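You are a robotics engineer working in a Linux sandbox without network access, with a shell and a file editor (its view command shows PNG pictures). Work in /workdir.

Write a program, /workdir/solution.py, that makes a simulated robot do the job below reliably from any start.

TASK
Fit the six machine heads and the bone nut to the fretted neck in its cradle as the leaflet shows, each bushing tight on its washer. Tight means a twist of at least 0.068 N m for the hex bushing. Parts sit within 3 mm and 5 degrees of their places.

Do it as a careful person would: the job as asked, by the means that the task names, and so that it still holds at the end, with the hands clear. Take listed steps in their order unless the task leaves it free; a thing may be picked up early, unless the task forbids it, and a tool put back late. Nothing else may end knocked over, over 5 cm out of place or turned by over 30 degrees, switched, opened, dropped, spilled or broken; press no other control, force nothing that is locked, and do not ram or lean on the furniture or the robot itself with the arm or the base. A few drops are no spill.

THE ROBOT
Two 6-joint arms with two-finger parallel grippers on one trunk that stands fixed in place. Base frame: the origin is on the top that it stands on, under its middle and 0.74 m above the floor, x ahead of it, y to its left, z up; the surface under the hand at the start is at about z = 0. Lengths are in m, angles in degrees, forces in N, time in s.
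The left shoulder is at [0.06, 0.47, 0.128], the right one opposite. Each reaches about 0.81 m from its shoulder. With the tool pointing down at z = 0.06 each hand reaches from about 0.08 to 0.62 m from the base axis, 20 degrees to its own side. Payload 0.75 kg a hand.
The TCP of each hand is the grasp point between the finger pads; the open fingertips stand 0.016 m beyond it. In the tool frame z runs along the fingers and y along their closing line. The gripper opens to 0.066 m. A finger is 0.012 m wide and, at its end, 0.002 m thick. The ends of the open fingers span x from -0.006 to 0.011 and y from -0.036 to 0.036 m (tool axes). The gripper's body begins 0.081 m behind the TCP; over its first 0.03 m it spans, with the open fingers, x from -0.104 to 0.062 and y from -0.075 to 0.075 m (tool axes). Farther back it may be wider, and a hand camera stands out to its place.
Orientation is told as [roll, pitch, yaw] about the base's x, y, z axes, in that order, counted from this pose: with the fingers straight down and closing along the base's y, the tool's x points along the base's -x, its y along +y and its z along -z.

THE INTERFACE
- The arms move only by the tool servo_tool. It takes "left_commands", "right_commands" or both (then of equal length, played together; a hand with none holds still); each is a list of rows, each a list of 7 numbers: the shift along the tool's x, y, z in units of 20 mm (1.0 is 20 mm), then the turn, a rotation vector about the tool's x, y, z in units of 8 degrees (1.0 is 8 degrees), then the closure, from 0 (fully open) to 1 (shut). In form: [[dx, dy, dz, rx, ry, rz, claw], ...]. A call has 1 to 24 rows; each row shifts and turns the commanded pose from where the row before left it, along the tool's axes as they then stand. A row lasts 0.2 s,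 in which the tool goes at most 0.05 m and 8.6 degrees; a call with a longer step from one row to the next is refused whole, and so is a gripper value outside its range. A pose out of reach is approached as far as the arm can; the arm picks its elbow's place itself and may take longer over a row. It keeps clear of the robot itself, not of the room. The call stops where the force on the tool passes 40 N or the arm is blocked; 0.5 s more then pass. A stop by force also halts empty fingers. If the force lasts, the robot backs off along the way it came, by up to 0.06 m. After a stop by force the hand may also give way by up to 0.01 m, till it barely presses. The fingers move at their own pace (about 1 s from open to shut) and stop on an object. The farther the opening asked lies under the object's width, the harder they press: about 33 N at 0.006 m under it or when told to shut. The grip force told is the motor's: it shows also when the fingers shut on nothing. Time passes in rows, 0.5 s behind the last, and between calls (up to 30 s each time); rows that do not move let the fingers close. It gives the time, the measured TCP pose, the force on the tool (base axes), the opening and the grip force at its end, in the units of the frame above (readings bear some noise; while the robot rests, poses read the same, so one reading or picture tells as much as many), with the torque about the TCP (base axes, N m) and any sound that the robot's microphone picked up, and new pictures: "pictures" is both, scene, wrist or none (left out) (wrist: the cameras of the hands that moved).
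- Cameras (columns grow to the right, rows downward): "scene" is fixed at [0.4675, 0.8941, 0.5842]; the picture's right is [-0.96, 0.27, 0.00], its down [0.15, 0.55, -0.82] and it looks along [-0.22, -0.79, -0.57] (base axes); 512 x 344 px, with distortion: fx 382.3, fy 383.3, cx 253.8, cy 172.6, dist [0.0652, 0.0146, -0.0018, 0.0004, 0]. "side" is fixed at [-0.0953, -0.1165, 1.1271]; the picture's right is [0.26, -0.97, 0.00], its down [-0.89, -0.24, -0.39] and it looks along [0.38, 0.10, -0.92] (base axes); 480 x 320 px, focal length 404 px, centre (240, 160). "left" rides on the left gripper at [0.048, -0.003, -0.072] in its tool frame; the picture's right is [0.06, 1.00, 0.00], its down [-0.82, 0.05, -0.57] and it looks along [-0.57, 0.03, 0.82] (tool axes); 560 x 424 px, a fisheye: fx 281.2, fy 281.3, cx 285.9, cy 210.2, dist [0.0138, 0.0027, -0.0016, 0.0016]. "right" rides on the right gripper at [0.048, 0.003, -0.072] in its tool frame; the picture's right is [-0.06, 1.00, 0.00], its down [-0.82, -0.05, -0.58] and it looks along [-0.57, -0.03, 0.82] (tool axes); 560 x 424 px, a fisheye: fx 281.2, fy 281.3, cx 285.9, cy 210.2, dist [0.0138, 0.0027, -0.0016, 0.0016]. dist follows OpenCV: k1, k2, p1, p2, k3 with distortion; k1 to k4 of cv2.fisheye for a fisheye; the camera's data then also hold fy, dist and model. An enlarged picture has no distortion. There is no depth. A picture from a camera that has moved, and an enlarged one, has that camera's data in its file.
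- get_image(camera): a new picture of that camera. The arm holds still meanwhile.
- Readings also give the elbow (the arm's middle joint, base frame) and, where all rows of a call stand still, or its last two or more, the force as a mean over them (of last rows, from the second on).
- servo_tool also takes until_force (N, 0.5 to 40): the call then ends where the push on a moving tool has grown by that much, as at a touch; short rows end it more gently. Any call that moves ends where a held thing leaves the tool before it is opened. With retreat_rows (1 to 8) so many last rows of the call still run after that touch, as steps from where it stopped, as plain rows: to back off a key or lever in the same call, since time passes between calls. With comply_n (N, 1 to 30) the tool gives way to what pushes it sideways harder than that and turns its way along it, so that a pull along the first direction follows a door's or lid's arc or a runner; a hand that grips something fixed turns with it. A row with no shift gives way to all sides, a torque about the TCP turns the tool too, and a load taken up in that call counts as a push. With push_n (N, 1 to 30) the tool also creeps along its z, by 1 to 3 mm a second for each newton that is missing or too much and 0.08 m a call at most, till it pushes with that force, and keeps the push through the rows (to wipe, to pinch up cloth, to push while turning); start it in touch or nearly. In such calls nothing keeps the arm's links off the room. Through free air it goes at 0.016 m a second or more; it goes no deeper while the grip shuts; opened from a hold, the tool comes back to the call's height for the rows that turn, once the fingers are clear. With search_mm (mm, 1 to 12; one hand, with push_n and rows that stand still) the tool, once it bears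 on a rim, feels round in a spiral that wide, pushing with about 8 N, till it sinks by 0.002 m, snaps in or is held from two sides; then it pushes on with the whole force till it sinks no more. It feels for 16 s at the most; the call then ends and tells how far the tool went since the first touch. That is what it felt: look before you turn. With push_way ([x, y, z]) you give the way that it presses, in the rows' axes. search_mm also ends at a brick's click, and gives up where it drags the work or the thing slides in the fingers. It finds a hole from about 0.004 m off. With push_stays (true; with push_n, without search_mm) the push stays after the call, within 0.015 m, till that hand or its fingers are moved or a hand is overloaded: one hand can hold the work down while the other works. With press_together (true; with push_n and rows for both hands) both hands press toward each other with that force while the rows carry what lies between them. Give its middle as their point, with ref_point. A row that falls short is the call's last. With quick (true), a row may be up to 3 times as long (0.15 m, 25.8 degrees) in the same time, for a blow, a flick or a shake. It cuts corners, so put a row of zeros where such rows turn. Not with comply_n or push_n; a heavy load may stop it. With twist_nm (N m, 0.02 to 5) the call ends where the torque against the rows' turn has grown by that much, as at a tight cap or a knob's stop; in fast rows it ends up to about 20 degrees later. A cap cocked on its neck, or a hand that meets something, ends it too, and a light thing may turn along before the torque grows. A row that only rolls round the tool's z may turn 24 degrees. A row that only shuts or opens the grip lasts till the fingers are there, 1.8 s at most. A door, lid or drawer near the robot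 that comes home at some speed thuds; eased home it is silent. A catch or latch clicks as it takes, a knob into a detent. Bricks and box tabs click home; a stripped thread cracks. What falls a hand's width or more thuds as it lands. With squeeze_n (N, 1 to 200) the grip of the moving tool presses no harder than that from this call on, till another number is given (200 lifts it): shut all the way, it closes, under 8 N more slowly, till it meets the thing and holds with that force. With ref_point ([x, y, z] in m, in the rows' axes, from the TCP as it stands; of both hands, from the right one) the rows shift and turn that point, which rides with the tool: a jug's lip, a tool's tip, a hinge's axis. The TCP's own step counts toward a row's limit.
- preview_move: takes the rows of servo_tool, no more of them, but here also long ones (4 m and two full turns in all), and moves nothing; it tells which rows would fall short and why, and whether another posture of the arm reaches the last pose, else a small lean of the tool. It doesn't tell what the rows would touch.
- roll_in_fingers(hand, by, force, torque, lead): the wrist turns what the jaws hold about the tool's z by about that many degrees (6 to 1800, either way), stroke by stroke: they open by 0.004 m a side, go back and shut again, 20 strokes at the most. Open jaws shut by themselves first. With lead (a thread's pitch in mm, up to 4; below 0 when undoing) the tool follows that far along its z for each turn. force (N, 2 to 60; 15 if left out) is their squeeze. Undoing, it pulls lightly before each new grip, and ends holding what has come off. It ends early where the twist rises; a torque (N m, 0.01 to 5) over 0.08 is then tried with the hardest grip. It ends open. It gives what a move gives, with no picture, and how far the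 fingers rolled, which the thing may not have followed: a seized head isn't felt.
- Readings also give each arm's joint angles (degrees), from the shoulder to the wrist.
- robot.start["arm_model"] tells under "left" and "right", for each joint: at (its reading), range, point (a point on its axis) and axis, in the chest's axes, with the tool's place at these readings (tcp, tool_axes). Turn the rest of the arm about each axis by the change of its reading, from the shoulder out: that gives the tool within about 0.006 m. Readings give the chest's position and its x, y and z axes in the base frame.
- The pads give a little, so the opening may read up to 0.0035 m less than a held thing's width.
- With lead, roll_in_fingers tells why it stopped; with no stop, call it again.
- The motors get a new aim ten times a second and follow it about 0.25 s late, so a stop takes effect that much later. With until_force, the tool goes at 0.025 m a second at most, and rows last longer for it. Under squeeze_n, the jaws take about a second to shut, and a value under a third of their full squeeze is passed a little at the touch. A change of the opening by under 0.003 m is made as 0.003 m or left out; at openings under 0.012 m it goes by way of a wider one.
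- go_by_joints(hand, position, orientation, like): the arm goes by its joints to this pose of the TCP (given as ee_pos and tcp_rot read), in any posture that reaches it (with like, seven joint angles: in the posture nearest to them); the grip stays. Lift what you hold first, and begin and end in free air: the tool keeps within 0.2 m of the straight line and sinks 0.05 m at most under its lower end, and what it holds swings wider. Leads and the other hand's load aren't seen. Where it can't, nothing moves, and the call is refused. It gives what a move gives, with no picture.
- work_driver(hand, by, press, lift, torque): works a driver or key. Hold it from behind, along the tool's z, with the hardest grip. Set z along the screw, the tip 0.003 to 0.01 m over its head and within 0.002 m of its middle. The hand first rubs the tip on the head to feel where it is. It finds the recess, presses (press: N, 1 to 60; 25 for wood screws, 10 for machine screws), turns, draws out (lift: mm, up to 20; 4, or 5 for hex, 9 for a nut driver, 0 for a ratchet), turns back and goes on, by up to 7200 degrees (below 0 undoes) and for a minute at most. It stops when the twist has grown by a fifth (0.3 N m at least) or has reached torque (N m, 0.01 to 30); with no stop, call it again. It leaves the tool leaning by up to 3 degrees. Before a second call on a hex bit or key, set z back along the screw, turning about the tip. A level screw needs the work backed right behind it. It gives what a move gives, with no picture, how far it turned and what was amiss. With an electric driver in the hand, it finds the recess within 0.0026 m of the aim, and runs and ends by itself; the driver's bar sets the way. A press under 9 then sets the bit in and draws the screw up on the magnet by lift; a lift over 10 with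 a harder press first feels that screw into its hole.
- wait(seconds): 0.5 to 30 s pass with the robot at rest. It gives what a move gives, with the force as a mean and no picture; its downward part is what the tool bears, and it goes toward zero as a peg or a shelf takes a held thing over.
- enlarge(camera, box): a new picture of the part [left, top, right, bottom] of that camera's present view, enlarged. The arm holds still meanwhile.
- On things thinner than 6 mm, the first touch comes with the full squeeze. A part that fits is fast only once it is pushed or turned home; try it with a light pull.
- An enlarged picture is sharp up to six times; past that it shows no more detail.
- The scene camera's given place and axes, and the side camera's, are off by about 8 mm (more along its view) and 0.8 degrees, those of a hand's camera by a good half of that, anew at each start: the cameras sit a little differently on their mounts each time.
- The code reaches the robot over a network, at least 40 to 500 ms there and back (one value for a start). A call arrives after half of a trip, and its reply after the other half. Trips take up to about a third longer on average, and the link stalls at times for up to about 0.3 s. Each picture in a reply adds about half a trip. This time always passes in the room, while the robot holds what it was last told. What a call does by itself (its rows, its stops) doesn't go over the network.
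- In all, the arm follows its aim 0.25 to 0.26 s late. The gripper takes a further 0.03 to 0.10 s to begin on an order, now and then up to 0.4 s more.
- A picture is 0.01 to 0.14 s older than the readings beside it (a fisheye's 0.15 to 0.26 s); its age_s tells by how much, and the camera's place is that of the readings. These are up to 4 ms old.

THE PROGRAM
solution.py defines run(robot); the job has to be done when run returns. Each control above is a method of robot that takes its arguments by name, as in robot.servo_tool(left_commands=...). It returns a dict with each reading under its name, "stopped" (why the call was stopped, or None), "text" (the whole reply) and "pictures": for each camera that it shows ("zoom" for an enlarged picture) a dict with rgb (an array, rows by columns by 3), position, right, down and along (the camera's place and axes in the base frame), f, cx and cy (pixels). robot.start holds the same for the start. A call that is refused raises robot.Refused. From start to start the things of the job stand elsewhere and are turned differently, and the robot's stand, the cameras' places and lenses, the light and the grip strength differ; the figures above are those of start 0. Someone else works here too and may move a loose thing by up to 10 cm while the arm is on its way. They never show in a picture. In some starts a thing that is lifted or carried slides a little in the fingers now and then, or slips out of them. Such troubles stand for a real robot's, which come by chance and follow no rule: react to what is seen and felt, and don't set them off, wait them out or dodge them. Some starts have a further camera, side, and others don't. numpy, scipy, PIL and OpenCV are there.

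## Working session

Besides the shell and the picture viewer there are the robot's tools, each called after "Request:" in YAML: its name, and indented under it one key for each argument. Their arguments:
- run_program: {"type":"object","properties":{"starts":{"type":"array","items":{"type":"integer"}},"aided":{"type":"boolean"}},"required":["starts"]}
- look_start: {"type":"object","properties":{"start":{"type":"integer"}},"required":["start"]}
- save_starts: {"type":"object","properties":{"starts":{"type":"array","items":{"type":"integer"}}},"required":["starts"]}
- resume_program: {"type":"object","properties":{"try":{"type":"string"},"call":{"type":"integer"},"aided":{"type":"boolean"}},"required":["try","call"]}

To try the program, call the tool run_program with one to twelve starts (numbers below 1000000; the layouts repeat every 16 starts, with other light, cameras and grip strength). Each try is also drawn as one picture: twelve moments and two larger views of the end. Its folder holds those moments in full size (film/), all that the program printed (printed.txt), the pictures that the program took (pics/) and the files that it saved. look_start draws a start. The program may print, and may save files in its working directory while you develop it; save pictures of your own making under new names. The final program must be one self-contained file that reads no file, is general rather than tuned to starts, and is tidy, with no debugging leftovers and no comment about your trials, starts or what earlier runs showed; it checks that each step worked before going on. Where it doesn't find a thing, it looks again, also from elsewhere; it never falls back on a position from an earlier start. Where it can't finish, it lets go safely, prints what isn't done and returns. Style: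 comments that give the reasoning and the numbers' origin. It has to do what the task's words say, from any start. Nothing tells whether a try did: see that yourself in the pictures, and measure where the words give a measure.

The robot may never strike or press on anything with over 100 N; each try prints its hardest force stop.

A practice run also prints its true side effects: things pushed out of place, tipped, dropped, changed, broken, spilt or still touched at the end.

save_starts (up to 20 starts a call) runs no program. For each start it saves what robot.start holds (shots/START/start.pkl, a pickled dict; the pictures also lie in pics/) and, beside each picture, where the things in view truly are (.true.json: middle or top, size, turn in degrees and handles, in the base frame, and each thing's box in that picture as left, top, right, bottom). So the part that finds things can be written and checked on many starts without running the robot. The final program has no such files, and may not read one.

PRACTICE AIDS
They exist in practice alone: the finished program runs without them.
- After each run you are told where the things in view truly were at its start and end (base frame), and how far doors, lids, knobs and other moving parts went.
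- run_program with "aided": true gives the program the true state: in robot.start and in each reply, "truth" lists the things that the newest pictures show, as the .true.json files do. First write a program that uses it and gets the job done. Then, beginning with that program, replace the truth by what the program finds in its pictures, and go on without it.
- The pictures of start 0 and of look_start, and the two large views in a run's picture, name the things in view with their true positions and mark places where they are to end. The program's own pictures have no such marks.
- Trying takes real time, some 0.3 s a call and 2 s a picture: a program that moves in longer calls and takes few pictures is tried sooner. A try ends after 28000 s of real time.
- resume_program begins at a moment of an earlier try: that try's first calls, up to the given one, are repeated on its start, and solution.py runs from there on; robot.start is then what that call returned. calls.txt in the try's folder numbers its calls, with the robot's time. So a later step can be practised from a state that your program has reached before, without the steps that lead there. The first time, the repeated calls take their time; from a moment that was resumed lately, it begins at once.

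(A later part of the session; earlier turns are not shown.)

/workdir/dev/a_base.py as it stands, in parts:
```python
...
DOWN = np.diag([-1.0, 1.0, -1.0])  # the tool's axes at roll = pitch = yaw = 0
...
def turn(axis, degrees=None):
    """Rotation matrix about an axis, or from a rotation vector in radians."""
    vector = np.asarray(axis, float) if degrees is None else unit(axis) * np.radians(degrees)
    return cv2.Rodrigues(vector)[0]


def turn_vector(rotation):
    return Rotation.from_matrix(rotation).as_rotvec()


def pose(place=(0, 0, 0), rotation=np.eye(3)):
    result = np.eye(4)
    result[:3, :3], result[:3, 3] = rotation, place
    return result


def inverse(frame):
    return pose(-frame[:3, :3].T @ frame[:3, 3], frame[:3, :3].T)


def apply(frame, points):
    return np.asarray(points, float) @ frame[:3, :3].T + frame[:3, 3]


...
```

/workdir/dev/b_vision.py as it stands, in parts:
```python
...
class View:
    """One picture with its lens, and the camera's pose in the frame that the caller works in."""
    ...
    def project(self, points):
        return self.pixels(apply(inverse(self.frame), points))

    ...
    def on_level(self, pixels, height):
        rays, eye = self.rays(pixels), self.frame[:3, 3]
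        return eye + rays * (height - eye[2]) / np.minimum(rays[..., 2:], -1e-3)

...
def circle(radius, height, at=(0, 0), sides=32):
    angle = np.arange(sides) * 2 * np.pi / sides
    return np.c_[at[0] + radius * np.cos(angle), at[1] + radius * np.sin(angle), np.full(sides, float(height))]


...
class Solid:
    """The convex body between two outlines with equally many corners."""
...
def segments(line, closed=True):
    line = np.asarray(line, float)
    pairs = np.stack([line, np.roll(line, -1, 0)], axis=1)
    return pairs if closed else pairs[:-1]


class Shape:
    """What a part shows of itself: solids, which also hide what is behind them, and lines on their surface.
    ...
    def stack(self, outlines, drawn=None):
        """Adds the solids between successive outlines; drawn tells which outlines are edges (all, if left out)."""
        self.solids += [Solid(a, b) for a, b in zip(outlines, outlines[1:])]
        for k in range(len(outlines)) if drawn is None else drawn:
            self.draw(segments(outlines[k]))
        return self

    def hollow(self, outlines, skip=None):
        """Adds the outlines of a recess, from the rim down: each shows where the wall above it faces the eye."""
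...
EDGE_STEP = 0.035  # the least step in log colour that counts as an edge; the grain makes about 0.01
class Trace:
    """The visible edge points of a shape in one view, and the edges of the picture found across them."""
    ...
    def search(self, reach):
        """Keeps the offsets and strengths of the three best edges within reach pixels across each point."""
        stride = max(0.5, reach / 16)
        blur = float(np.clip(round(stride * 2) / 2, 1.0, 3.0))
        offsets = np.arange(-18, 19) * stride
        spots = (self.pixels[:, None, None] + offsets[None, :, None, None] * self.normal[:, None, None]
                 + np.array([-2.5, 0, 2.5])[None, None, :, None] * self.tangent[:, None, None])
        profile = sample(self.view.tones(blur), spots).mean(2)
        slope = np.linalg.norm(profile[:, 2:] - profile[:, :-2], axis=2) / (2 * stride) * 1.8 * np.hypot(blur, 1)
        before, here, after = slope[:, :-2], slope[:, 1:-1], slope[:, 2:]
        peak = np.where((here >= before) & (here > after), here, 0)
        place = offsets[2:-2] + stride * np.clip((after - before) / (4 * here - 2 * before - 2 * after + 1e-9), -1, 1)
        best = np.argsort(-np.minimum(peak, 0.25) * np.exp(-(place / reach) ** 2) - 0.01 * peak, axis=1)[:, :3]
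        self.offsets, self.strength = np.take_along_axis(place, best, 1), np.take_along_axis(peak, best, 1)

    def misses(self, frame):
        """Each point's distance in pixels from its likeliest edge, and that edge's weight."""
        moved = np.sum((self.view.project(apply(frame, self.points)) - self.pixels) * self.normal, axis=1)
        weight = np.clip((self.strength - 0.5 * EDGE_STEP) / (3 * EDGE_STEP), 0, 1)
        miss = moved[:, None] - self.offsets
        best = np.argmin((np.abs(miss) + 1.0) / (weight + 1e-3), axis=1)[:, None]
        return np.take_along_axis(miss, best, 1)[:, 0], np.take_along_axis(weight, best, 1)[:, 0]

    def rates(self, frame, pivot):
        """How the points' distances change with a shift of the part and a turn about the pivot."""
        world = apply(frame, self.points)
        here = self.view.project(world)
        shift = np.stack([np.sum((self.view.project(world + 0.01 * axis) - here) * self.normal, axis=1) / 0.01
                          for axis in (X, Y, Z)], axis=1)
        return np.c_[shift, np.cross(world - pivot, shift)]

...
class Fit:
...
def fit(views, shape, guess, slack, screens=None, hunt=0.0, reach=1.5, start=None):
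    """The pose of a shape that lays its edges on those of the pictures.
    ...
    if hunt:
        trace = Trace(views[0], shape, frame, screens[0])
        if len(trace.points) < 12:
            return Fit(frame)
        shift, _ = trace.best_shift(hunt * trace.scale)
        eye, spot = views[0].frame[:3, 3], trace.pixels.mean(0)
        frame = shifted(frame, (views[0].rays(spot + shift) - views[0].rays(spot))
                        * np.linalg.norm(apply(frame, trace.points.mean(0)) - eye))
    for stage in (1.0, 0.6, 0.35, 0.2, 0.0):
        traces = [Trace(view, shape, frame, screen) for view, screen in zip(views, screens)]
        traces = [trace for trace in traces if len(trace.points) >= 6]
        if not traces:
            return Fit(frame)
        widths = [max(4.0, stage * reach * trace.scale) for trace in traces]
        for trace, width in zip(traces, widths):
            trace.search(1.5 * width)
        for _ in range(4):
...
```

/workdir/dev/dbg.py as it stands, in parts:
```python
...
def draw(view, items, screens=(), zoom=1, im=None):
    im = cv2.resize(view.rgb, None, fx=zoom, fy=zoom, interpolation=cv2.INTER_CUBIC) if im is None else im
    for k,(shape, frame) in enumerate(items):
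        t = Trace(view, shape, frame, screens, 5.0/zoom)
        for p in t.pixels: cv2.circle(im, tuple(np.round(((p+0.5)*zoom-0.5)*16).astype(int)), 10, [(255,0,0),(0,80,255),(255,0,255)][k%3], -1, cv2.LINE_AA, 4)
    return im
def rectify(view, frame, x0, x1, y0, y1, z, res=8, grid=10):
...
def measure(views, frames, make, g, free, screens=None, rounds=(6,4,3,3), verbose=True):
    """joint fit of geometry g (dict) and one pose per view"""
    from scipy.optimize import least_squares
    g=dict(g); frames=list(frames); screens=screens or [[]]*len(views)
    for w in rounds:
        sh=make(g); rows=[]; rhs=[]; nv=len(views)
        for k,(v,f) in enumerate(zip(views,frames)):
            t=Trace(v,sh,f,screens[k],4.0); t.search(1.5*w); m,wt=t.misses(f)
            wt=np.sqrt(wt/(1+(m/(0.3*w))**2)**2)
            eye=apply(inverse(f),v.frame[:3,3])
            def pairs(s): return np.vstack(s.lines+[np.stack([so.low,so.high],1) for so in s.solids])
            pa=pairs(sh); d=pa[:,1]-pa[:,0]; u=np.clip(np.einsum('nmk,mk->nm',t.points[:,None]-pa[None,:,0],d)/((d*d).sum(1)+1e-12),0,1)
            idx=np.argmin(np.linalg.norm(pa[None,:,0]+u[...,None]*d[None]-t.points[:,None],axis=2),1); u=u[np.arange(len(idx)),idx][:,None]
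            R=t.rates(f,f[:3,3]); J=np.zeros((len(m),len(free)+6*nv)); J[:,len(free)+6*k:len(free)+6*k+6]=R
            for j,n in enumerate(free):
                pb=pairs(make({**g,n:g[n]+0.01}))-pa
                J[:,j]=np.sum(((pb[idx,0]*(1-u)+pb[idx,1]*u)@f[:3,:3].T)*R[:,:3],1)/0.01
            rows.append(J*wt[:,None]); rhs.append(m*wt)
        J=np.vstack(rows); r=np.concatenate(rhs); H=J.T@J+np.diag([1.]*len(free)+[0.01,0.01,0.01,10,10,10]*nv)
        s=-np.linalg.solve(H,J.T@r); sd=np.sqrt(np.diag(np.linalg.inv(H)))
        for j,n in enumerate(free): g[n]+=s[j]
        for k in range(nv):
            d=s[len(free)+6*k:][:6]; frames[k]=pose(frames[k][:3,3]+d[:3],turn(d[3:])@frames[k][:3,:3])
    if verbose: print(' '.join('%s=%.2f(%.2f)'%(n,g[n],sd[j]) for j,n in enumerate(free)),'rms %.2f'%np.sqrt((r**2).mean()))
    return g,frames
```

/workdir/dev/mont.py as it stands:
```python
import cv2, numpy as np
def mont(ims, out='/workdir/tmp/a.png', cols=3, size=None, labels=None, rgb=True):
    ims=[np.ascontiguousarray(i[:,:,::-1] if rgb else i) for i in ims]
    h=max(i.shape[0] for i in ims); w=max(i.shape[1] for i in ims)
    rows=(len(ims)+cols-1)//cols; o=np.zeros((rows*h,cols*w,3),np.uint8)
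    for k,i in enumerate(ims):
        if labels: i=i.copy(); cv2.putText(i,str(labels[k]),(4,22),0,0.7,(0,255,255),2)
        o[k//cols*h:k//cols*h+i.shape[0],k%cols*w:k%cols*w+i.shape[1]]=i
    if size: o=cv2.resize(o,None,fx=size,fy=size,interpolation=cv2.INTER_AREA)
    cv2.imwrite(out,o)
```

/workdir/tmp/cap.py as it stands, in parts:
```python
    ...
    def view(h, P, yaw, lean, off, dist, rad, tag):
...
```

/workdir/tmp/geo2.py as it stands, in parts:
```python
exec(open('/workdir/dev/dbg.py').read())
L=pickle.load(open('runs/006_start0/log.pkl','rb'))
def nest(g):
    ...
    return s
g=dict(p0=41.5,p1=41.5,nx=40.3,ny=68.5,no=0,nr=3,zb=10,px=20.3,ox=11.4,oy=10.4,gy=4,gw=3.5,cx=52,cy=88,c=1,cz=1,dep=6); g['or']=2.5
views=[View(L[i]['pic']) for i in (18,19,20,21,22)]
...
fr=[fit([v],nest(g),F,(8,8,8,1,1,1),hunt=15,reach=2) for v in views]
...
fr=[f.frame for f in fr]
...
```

View /workdir/tmp/a.png

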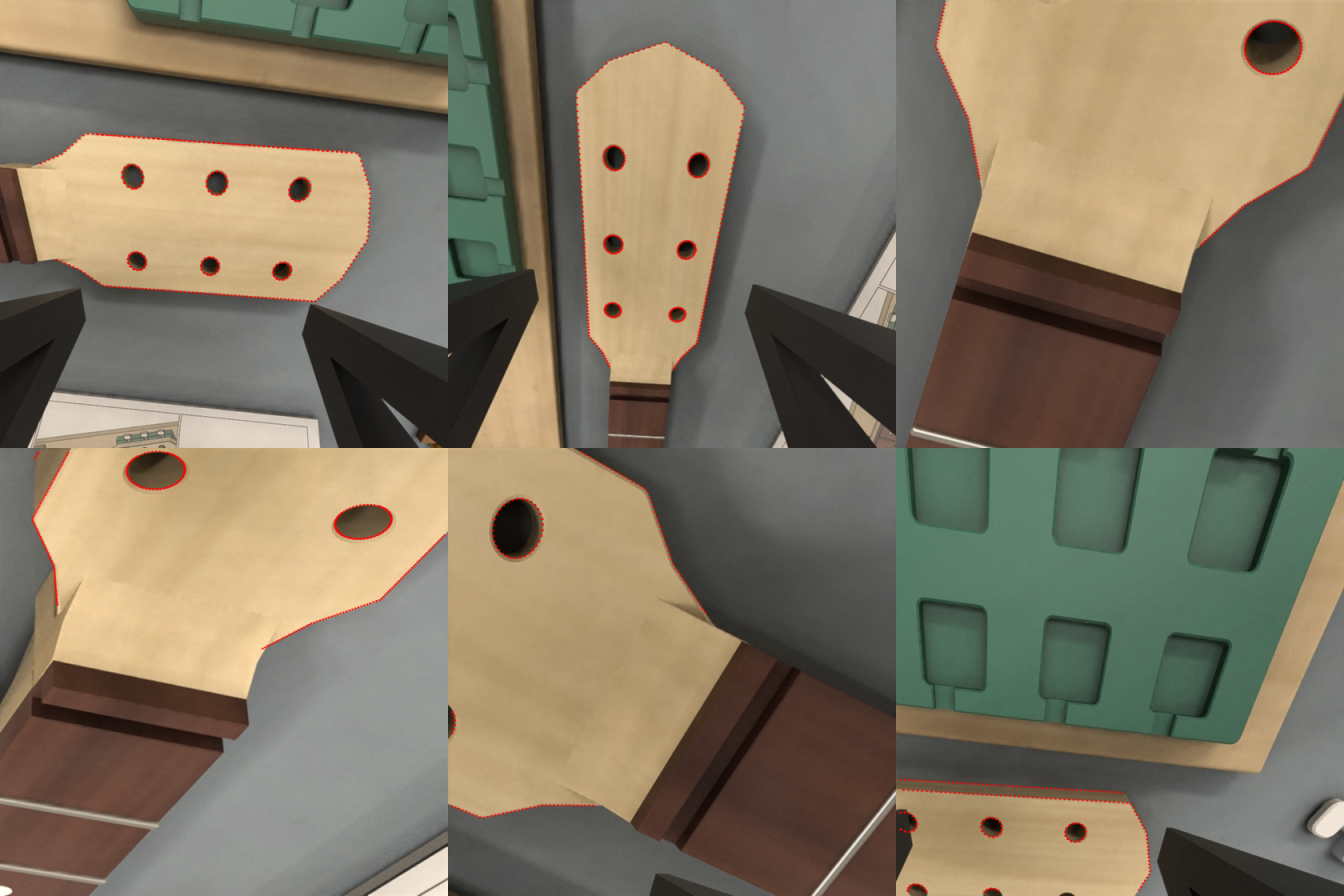

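```bash
cd /workdir; cat >> tmp/geo2.py <<'EOF'
g2=dict(g); g2.update(p0=40,p1=40,px=20,nx=39.5,ny=66,no=0,ox=11.3,oy=10.3,c=1,cz=1)
a=rectify(views[1],fr[1],-45,45,-75,75,22,7,5); b=rectify(views[0],fr[0],-45,45,-75,75,22,7,5)
f=lambda a:np.clip((a.astype(float)-20)*1.8,0,255).astype(np.uint8)
mont([f(a),f(b)],cols=2)
EOF
python3 tmp/geo2.py >/dev/null
```

```text
(no output)
```

View /workdir/tmp/a.png

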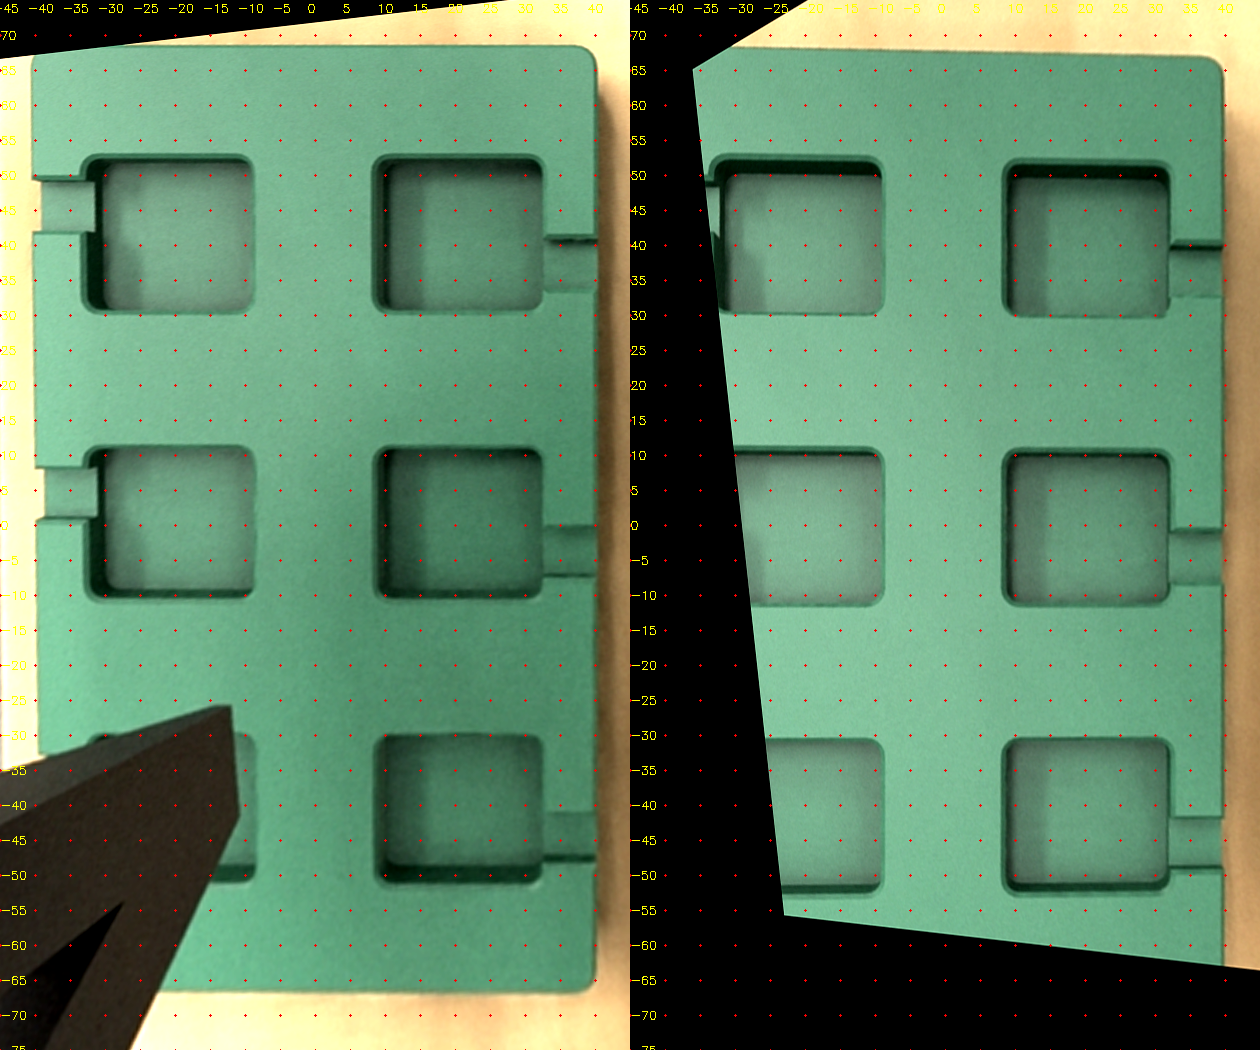

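```bash
cd /workdir; python3 - <<'EOF'
s=open('dev/b_vision.py').read()
old=s[s.index("    def misses(self, frame):"):s.index("    def rates(self")]
new='''    def misses(self, frame, width):
        """Each point's distance in pixels from the edges within about width of it, and how much that counts.

        Chamfers make parallel edges, so all near ones pull at first; as width shrinks, the nearest is left.
        """
        moved = np.sum((self.view.project(apply(frame, self.points)) - self.pixels) * self.normal, axis=1)
        miss = moved[:, None] - self.offsets
        pull = np.clip((self.strength - 0.5 * EDGE_STEP) / (4 * EDGE_STEP), 0, 1) * np.exp(-0.5 * (miss / width) ** 2)
        total = pull.sum(1) + 1e-9
        return np.sum(pull * miss, axis=1) / total, total / (total + 0.25)

'''
s=s.replace(old,new)
s=s.replace("three best edges","four best edges").replace("axis=1)[:, :3]\n        self.offsets","axis=1)[:, :4]\n        self.offsets")
old=s[s.index("    for stage in (1.0"):]
new='''    for stage in (1.0, 0.6, 0.35, 0.2, 0.1, 0.0):
        traces = [Trace(view, shape, frame, screen) for view, screen in zip(views, screens)]
        traces = [trace for trace in traces if len(trace.points) >= 6]
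        if not traces:
            return Fit(frame)
        widths = [max(1.1, 0.6 * stage * reach * trace.scale) for trace in traces]
        for trace, width in zip(traces, widths):
            trace.search(max(6.0, 3 * width))
        for _ in range(5):
            pivot = apply(frame, middle)
            off = np.r_[pivot - apply(guess, middle), turn_vector(frame[:3, :3] @ guess[:3, :3].T)]
            matrix, pull, near = firmness.copy(), firmness @ off, []
            for trace, width in zip(traces, widths):
                miss, weight = trace.misses(frame, width)
                near.append(weight / 0.8)
                # Neighbouring points err together, so each counts as if it were 1.4 widths unsure.
                weight = weight / (1.4 * width) ** 2
                rates = trace.rates(frame, pivot)
                matrix += rates.T @ (rates * weight[:, None])
                pull += rates.T @ (miss * weight)
            step = -1.3 * np.linalg.solve(matrix, pull)
            swing = turn(step[3:])
            frame = pose(pivot + step[:3] + swing @ (frame[:3, 3] - pivot), swing @ frame[:3, :3])
    near = np.concatenate(near)
    return Fit(frame, near.mean(), len(near), np.linalg.inv(matrix))
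'''
s=s.replace(old,new)
open('dev/b_vision.py','w').write(s)
s=open('dev/dbg.py').read()
s=s.replace("t.search(1.5*w); m,wt=t.misses(f)\n            wt=np.sqrt(wt/(1+(m/(0.3*w))**2)**2)","t.search(max(6,1.5*w)); m,wt=t.misses(f,0.37*w)\n            wt=np.sqrt(wt)")
open('dev/dbg.py','w').write(s)
s=open('tmp/geo2.py').read()
s=s[:s.index("g=dict(p0")]+'''
g=dict(p0=40,p1=40,nx=39,ny=65,no=0,nr=4,zb=9.5,px=20,ox=11.3,oy=10.3,gy=4,gw=3.5,cx=50.5,cy=86,c=0.8,cz=0.8,dep=5.3); g['or']=2.4
views=[View(L[i]['pic']) for i in (18,19,20,21,22)]
F=pose((294,48,5),turn(Z,-2))
for it in range(3):
    t=time.time()
    fr=[fit([v],nest(g),F,(8,8,8,2,2,2),hunt=15,reach=2.5) for v in views]
    print(time.time()-t)
    for f in fr: print('%.2f'%f.share,f.frame[:3,3],np.degrees(turn_vector(f.frame[:3,:3]@F[:3,:3].T)))
    fr=[f.frame for f in fr]
    g,fr=measure(views[:4],fr[:4],nest,g,[k for k in g if k not in('p0','p1','px')],rounds=(8,8,6,6,4,4,3,3,3))
g,fr=measure(views[:4],fr[:4],nest,g,[k for k in g if k not in('px',)],rounds=(4,4,3,3,3))
'''
open('tmp/geo2.py','w').write(s)
EOF
python3 tmp/geo2.py
```

```text
0.5896778106689453
0.83 [294.3   47.28   8.14] [ 0.32 -0.63 -0.2 ]
0.69 [295.19  50.35   7.82] [-0.97 -0.25  0.06]
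0.68 [292.71  43.33   6.92] [0.73 0.36 0.05]
0.68 [292.93  52.19   8.62] [-0.22 -0.89  0.05]
0.76 [294.46  47.27   7.2 ] [-0.39 -1.46 -0.25]
nx=39.04(0.02) ny=66.16(0.04) no=-0.07(0.04) nr=3.42(0.17) zb=9.22(0.03) ox=11.63(0.02) oy=10.69(0.02) gy=3.99(0.03) gw=3.74(0.02) cx=51.45(0.02) cy=86.69(0.06) c=-0.09(0.02) cz=0.24(0.03) dep=5.06(0.04) or=2.63(0.06) rms 0.51
0.5001795291900635
0.94 [294.04  47.31   6.48] [ 0.98  0.21 -0.12]
0.80 [295.15  50.26   6.71] [-0.29 -0.5  -0.22]
0.71 [293.99  43.34   5.52] [ 0.68 -0.01  0.07]
0.81 [292.33  50.37   6.71] [-0.52 -0.88  0.08]
0.86 [294.28  47.39   6.18] [ 0.2  -0.85 -0.16]
nx=39.05(0.02) ny=66.16(0.04) no=-0.06(0.04) nr=3.36(0.16) zb=9.22(0.03) ox=11.69(0.02) oy=10.75(0.02) gy=3.99(0.03) gw=3.72(0.02) cx=51.45(0.02) cy=86.69(0.06) c=-0.14(0.02) cz=0.30(0.03) dep=5.12(0.04) or=2.72(0.06) rms 0.51
0.4570944309234619
0.94 [294.06  47.33   6.42] [ 0.97  0.19 -0.12]
0.81 [295.15  50.27   6.7 ] [-0.3  -0.51 -0.21]
0.71 [294.01  43.35   5.51] [ 0.7  -0.02  0.07]
0.81 [292.33  50.36   6.7 ] [-0.52 -0.88  0.08]
0.85 [294.54  47.33   6.  ] [ 0.05 -1.52 -0.2 ]
nx=39.04(0.02) ny=66.16(0.04) no=-0.06(0.04) nr=3.36(0.16) zb=9.20(0.03) ox=11.69(0.02) oy=10.75(0.02) gy=3.99(0.03) gw=3.73(0.02) cx=51.46(0.02) cy=86.68(0.06) c=-0.15(0.02) cz=0.30(0.03) dep=5.12(0.04) or=2.70(0.06) rms 0.51
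p0=40.14(0.04) p1=40.13(0.03) nx=39.05(0.02) ny=66.34(0.05) no=-0.08(0.04) nr=3.17(0.18) zb=8.78(0.04) ox=11.71(0.02) oy=10.74(0.02) gy=3.99(0.03) gw=3.75(0.02) cx=51.82(0.03) cy=87.02(0.07) c=-0.13(0.02) cz=0.29(0.03) dep=5.14(0.04) or=2.70(0.06) rms 0.44
```

```bash
cd /workdir; cat > tmp/a.py <<'EOF'
exec(open('/workdir/dev/dbg.py').read())
L=pickle.load(open('runs/006_start0/log.pkl','rb'))
g,fr=pickle.load(open('tmp/hs.pkl','rb'))
views=[View(L[i]['pic']) for i in (23,24,25,26,27)]
side=pose((0,0,0),np.array([[0,0,1],[1,0,0],[0,1,0.]]))
br=lambda a:(255*(a/255.)**0.5).astype(np.uint8)
ims=[br(rectify(views[3],fr[3]@side,-125,-75,0,36,-21.3,12,2)), br(rectify(views[2],fr[2],-25,25,-125,-89,27,12,2)), br(rectify(views[4],fr[4],-25,25,-125,-89,27,12,2)), br(rectify(views[3],fr[3],-25,25,-125,-89,27,12,2))]
mont(ims,cols=2)
EOF
python3 tmp/a.py
```

```text
(no output)
```

View /workdir/tmp/a.png

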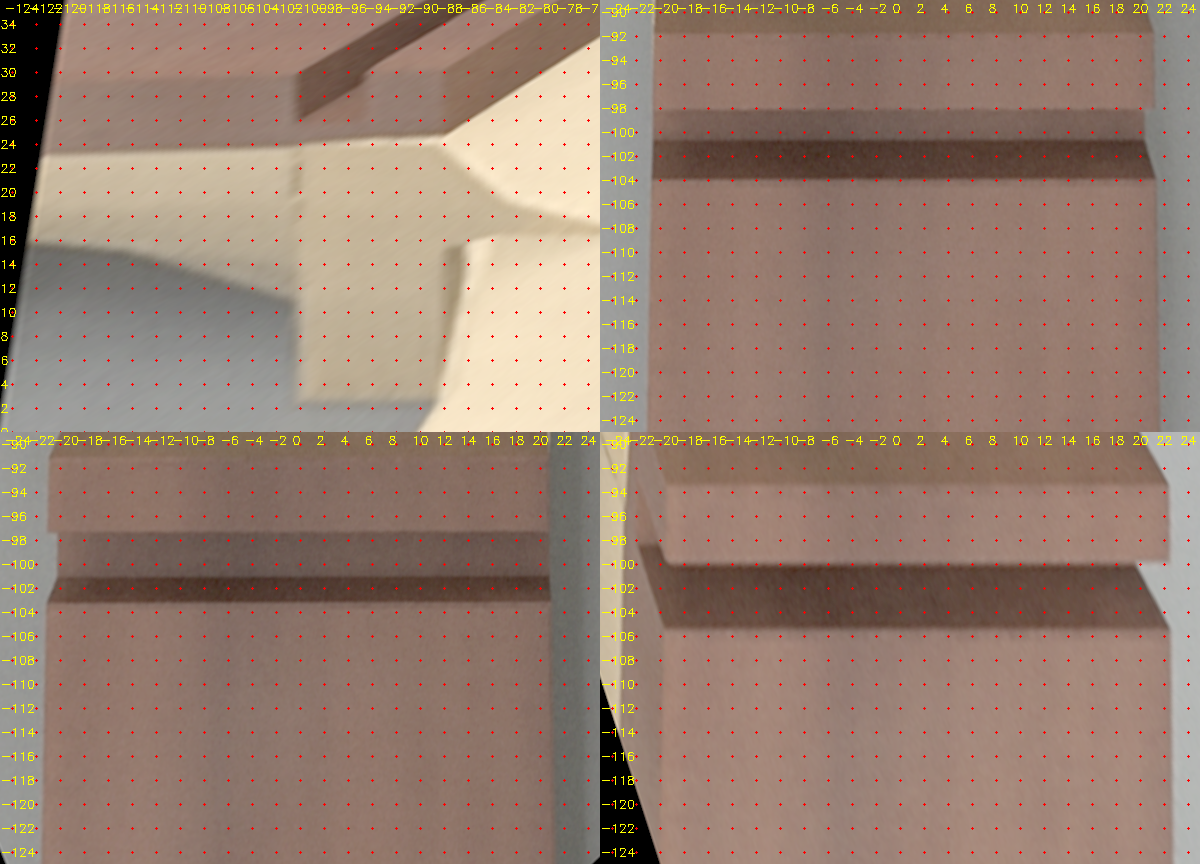

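```bash
cd /workdir; cat > tmp/geo4.py <<'EOF'
exec(open('/workdir/dev/dbg.py').read())
L=pickle.load(open('runs/006_start0/log.pkl','rb'))
def neck(g):
    s=Shape(); z=14
    for sx in (-1,1):
        for y in (-40,0,40): s.hollow([circle(5.05,z-.1,(sx*20,y))])
    half=[(22,-84),(26.9,-72),(35.3,-60),(36.3,63.2),(22,74.2)]
    pts=half+[(0,81)]+[(-x,y) for x,y in half[::-1]]
    s.draw(segments([(x,y,z) for x,y in pts],False))
    zt=g['zt']; w=g['w']; w2=g['w2']; ya,yb,yc=g['ya'],g['yb'],g['yc']
    def box(y0,y1,w0,w1,z0,z1): return [np.array([[-w0,y0,z],[w0,y0,z],[w1,y1,z],[-w1,y1,z]]) for z in (z0,z1)]
    s.stack(box(ya,yb,w,w,g['zu'],zt),[1]); s.draw([[-w,ya,g['zu']],[w,ya,g['zu']]])
    s.stack(box(yc,-572,w,w2,g['zf'],zt),[1]); s.draw([[-w,yc,g['zf']],[w,yc,g['zf']]])
    for n in range(1,5):
        y=yc-g['L']*(1-2**(-n/12)); ww=w+(w2-w)*(y-yc)/(-572-yc)-1
        for d in (-1,1): s.draw([[-ww,y+d*g['fw'],zt+.3],[ww,y+d*g['fw'],zt+.3]])
    return s
g=dict(zt=27,w=21,w2=28,ya=-90.3,yb=-96.6,yc=-102.3,zu=21,zf=23,L=648,fw=1.1)
_,fr=pickle.load(open('tmp/hs.pkl','rb'))
views=[View(L[i]['pic']) for i in (23,24,25,26,27)]
fr=[fit([v],neck(g),f,(3,3,3,1,1,1),reach=1.5).frame for v,f in zip(views,fr)]
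g,fr=measure(views,fr,neck,g,list(g),rounds=(8,8,6,6,4,4,3,3,3))
for f in fr: print(f[:3,3])
ims=[draw(v,[(neck(g),f)]) for v,f in zip(views,fr)][2:4]
# bushing: axis = local z, hex on top
def bush(g):
    s=Shape(); R=g['af']/2/np.cos(np.pi/6)
    s.stack([circle(R,0,sides=6),circle(R,g['h'],sides=6)]); s.hollow([circle(g['bore'],g['h']+.04)])
    s.stack([circle(g['r']-g['c'],-g['l']),circle(g['r'],-g['l']+g['c']),circle(g['r'],0)],[0]); s.draw(segments(circle(g['b2'],-g['l']-.04)))
    return s
g=dict(af=10,h=4.5,bore=3.4,r=3.8,c=0.4,l=8,b2=3.2)
views=[View(L[i]['pic']) for i in (15,16,17)]
fr=[]
for v,(px,yaw) in zip(views,(((255,268),251),((222,270),251),((345,295),177))):
    P=v.on_level(np.array(px,float),5); best=None
    for dy in (-10,0,10):
        F=pose(P,turn(Z,yaw+dy)@turn(Y,83)@turn(Z,30)); f=fit([v],bush(g),F,(5,5,5,8,8,10),hunt=4,reach=1.5)
        if best is None or f.share>best.share: best=f
    fr.append(best.frame); print(best.share,best.frame[:3,3],best.frame[:3,2],best.frame[:3,0])
g,fr=measure(views,fr,bush,g,[k for k in g if k!='af'],rounds=(10,8,6,6,4,4,3,3,3))
ims+=[draw(v,[(bush(g),f)]) for v,f in zip(views,fr)]
def washer(g):
    s=Shape()
    s.stack([circle(g['R'],17),circle(g['R'],17+g['e']),circle(g['rt'],17+g['h'])],[0,2]); s.solids=s.solids[:1]; s.blocks=[]; s.solids=[]
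    s.draw(segments(circle(g['ri'],17+g['h'])))
    s.draw(segments(circle(g['pt'],g['pz'])))
    s.blocks.append(Solid(circle(3.9,17),circle(g['pt'],g['pz']-.05)))
    s.stack([circle(g['sr'],g['z0']),circle(g['sr'],16.9)],[0])
    return s
g=dict(R=7.5,e=0.2,rt=6.3,h=1.6,ri=4.5,pt=2.8,pz=22,sr=5.6,z0=10)
views=[View(L[i]['pic']) for i in (12,13)]
fr=[fit([v],washer(g),pose((447,279,0)),(5,5,5,1,1,1),hunt=10,reach=1).frame for v in views]
g,fr=measure(views,fr,washer,g,[k for k in g if k not in('R','e')],rounds=(10,8,6,6,4,4,3,3,3)); print([f[:3,3] for f in fr])
ims+=[draw(v,[(washer(g),f)]) for v,f in zip(views,fr)][1:]
mont(ims,cols=3,size=0.9)
EOF
python3 tmp/geo4.py
```

```text
zt=28.16(0.04) w=20.65(0.01) w2=29.47(0.33) ya=-89.84(0.04) yb=-96.07(0.04) yc=-101.74(0.04) zu=22.54(0.05) zf=24.10(0.06) L=647.79(0.77) fw=1.08(0.02) rms 0.39
[403.57  18.33   1.72]
[403.56  21.83   1.42]
[404.25  21.99   2.11]
[402.26  20.18   2.32]
[409.63  20.24   2.66]
0.859465782386152 [548.72 234.69   7.89] [-0.37 -0.92  0.12] [ 0.43 -0.28 -0.86]
0.8464326856835978 [543.71 234.46   8.39] [-0.34 -0.94  0.1 ] [ 0.41 -0.24 -0.88]
0.5423356739693397 [550.33 229.38   0.09] [-0.92  0.04  0.39] [-0.34 -0.58 -0.74]
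h=4.55(0.01) bore=5.23(0.03) r=3.74(0.01) c=0.31(0.03) l=8.39(0.02) b2=3.36(0.04) rms 0.57
rt=6.64(0.01) h=1.50(0.02) ri=4.96(0.01) pt=3.01(0.02) pz=22.73(0.04) sr=5.51(0.02) z0=8.97(0.04) rms 0.44
[array([443.31, 278.15,   1.45]), array([443.74, 275.31,   0.62])]
```

View /workdir/tmp/a.png

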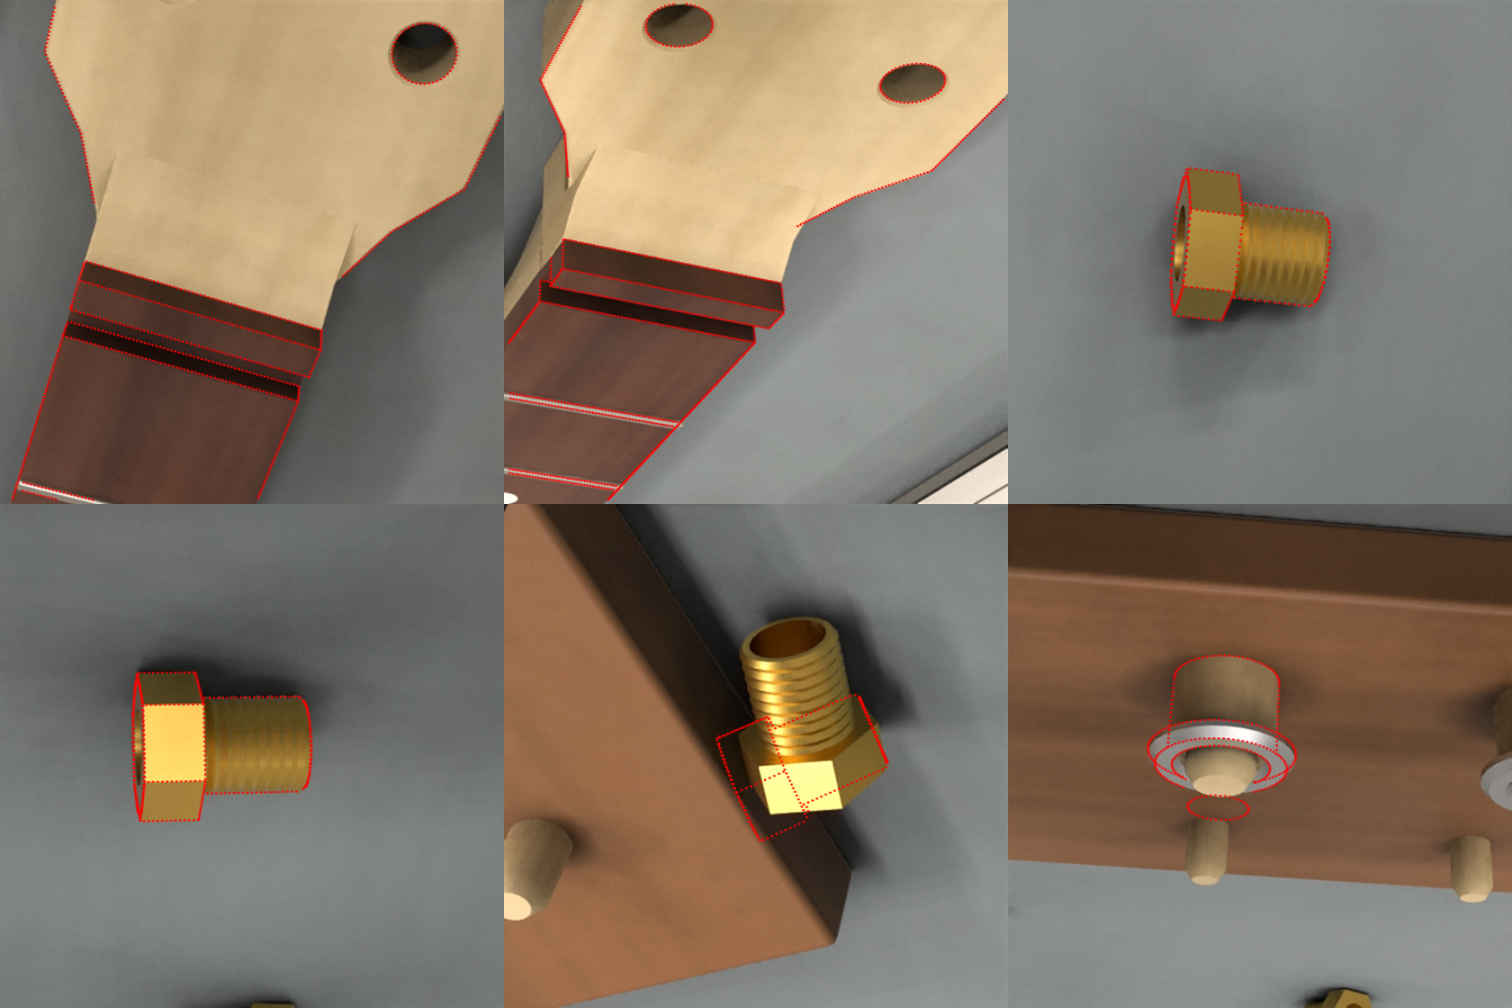

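```bash
cd /workdir
cat > tmp/a.py <<'EOF'
exec(open('/workdir/dev/dbg.py').read())
L=pickle.load(open('runs/006_start0/log.pkl','rb'))
def tool(l):
    r=l['read']; h=l['h']; return pose(1000*np.array(r[h+'_ee_pos']),Rotation.from_euler('xyz',r[h+'_tcp_rot'],degrees=True).as_matrix()@DOWN)
V={}
for i in (1,3,5):
    v=View(L[i]['pic']); v.frame=inverse(tool(L[i]))@v.told; V[i]=v
print(v.frame)
br=lambda a:(255*(a/255.)**0.45).astype(np.uint8)
pad=pose((0,0,0),np.array([[1,0,0],[0,0,1],[0,-1,0.]]))
ims=[br(rectify(V[1],pad,-25,25,-25,35,s*33,10,5)) for s in (1,-1)]
v=V[5]; ims.append(cv2.resize(br(v.rgb[60:360,130:430]),None,fx=2,fy=2,interpolation=cv2.INTER_CUBIC))
mont(ims,cols=3)
EOF
python3 tmp/a.py
```

```text
[[  0.06  -0.82  -0.57  47.15]
 [  1.     0.05   0.03  -2.81]
 [ -0.    -0.57   0.82 -71.63]
 [  0.     0.     0.     1.  ]]
```

View /workdir/tmp/a.png

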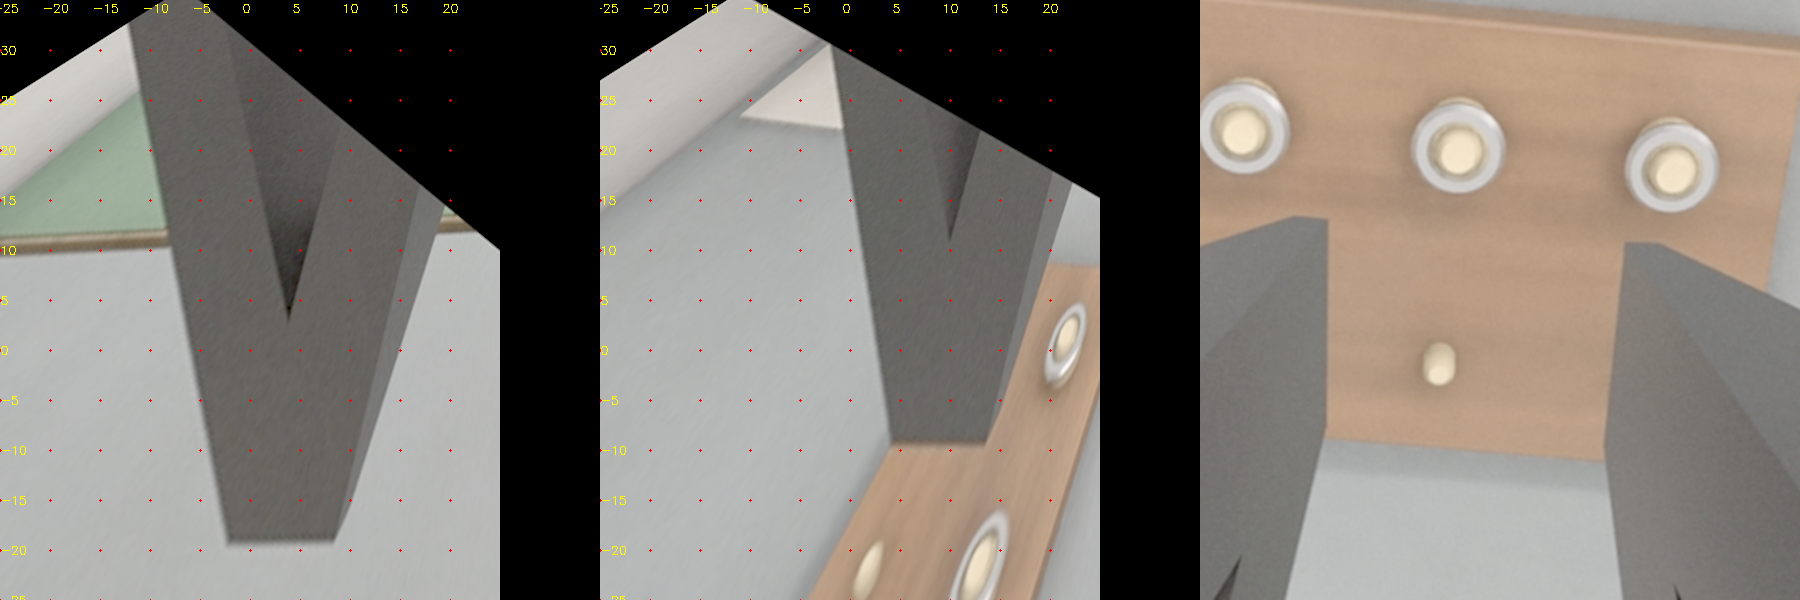

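```bash
cd /workdir; cat > tmp/geo5.py <<'EOF'
exec(open('/workdir/dev/dbg.py').read())
L=pickle.load(open('runs/006_start0/log.pkl','rb'))
def tool(r,h): return pose(1000*np.array(r[h+'_ee_pos']),Rotation.from_euler('xyz',r[h+'_tcp_rot'],degrees=True).as_matrix()@DOWN)
def fingers(g,w):
    s=Shape(); c=2.5
    for d in (-1,1):
        ring=lambda t:np.array([[c-g['a']-g['k']*t,d*(w/2+g['e']+g['i']*t),16-t],[c+g['a']+g['k']*t,d*(w/2+g['e']+g['i']*t),16-t],[c+g['a']+g['k2']*t,d*(w/2+g['th']+g['m']*t),16-t],[c-g['a']-g['k2']*t,d*(w/2+g['th']+g['m']*t),16-t]])
        s.stack([ring(0),ring(40)],[0])
    return s
g=dict(a=5.1,k=0.19,k2=0.19,e=0,i=0,th=2,m=0.45)
V=[];W=[66,32.9,13]
for i in (1,3,5):
    v=View(L[i]['pic']); v.frame=inverse(tool(L[i]['read'],'left'))@v.told; V.append(v)
from scipy.optimize import least_squares
F=fit([V[0]],fingers(g,66),pose(),(5,5,5,.5,.5,.5),hunt=6,reach=3).frame
x=np.r_[F[:3,3],0,0,0,list(g.values())]
for w in (8,6,4,3,2,1.5,1.2):
    G=lambda x:dict(zip(g,x[6:])); P=lambda x:pose(x[:3],turn(x[3:6]))
    T=[]
    for v,wd in zip(V,W):
        sh=fingers(G(x),wd); t=Trace(v,sh,P(x),[],5); t.search(max(6,3*w)); m,wt=t.misses(P(x),w)
        pairs=lambda s:np.vstack(s.lines+[np.stack([so.low,so.high],1) for so in s.solids])
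        pa=pairs(sh); d=pa[:,1]-pa[:,0]; u=np.clip(np.einsum('nmk,mk->nm',t.points[:,None]-pa[None,:,0],d)/((d*d).sum(1)+1e-12),0,1)
        idx=np.argmin(np.linalg.norm(pa[None,:,0]+u[...,None]*d[None]-t.points[:,None],axis=2),1); u=u[np.arange(len(idx)),idx][:,None]
        T.append((t,m,np.sqrt(wt),idx,u,wd))
    def res(x):
        o=[]
        for t,m,wt,idx,u,wd in T:
            pa=pairs(fingers(G(x),wd)); p=t.view.project(apply(P(x),pa[idx,0]*(1-u)+pa[idx,1]*u))
            o.append(wt*(np.sum((p-t.pixels)*t.normal,1)+m))
        return np.r_[np.concatenate(o),x[3:6]*300]
    r=least_squares(res,x); x=r.x
print(x[:3],np.degrees(x[3:6]),{k:round(float(v),3) for k,v in G(x).items()},np.sqrt(np.mean(r.fun**2)))
g=G(x)
ims=[draw(v,[(fingers(g,w),P(x))]) for v,w in zip(V,W)]
for h in ('left','right'):
    O=[]
    for s in range(16):
        S=pickle.load(open(f'shots/{s}/start.pkl','rb')); v=View(S['pictures'][h]); v.frame=inverse(tool(S,h))@v.told
        f=fit([v],fingers(g,1000*S[h+'_grip_width']),pose(),(5,5,5,.5,.5,.5),hunt=8,reach=4); O.append(np.r_[f.frame[:3,3],np.degrees(turn_vector(f.frame[:3,:3])),f.share,v.frame[:3,3]])
    O=np.array(O); print(h,'mean',O.mean(0),'\n sd',O.std(0), O[:,6].min())
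mont(ims,cols=3,size=0.8)
EOF
python3 tmp/geo5.py
```

```text
[ 3.52 -2.12 -1.11] [-0.54  0.38  0.65] {'a': 4.955, 'k': 0.221, 'k2': 0.194, 'e': 0.024, 'i': 0.027, 'th': 0.707, 'm': 0.48} 0.616734058438988
left mean [  1.59   0.35   0.72  -0.2    0.18  -0.1    0.95  47.43  -2.82 -71.58] 
 sd [3.01 2.71 2.9  0.18 0.18 0.24 0.01 0.24 0.21 0.15] 0.9298259523150398
right mean [ -0.05   0.07   0.48   0.11   0.08   0.13   0.93  47.59   2.86 -72.33] 
 sd [3.63 2.84 4.72 0.23 0.18 0.29 0.03 0.25 0.23 0.21] 0.844622130057772
```

View /workdir/tmp/a.png

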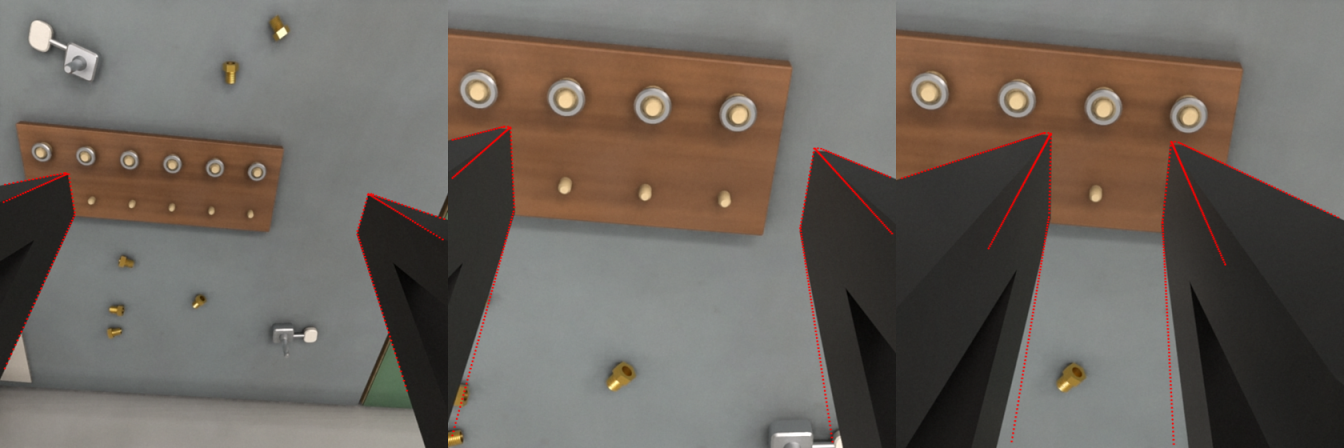

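```bash
cd /workdir; sed -i 's/g=dict(a=5.1,k=0.19,k2=0.19,e=0,i=0,th=2,m=0.45)/g=dict(a=5.1,k=0.19,k2=0.19,e=0,i=0.07,th=1.5,m=0.48)/; s/for w in (8,6,4,3,2,1.5,1.2)/for w in (10,10,8,6,4,3,2,1.5,1.2,1.2)/; s/x\[3:6\]\*300/x[3:6]*1000/' tmp/geo5.py; python3 tmp/geo5.py
```

```text
[ 2.77 -2.17 -0.81] [-0.68  0.27  0.4 ] {'a': 5.193, 'k': 0.237, 'k2': 0.227, 'e': 0.061, 'i': 0.074, 'th': 1.881, 'm': 0.387} 0.8685189367823495
left mean [  0.54   0.48   1.64  -0.08   1.07   0.03   0.91  47.43  -2.82 -71.58] 
 sd [3.13 2.83 3.13 0.15 0.2  0.17 0.01 0.24 0.21 0.15] 0.881553982941624
right mean [ -0.32  -0.39  -0.29  -0.     0.87  -0.07   0.86  47.59   2.86 -72.33] 
 sd [3.25 2.45 4.44 0.25 0.26 0.24 0.07 0.25 0.23 0.21] 0.7231832638284674
```

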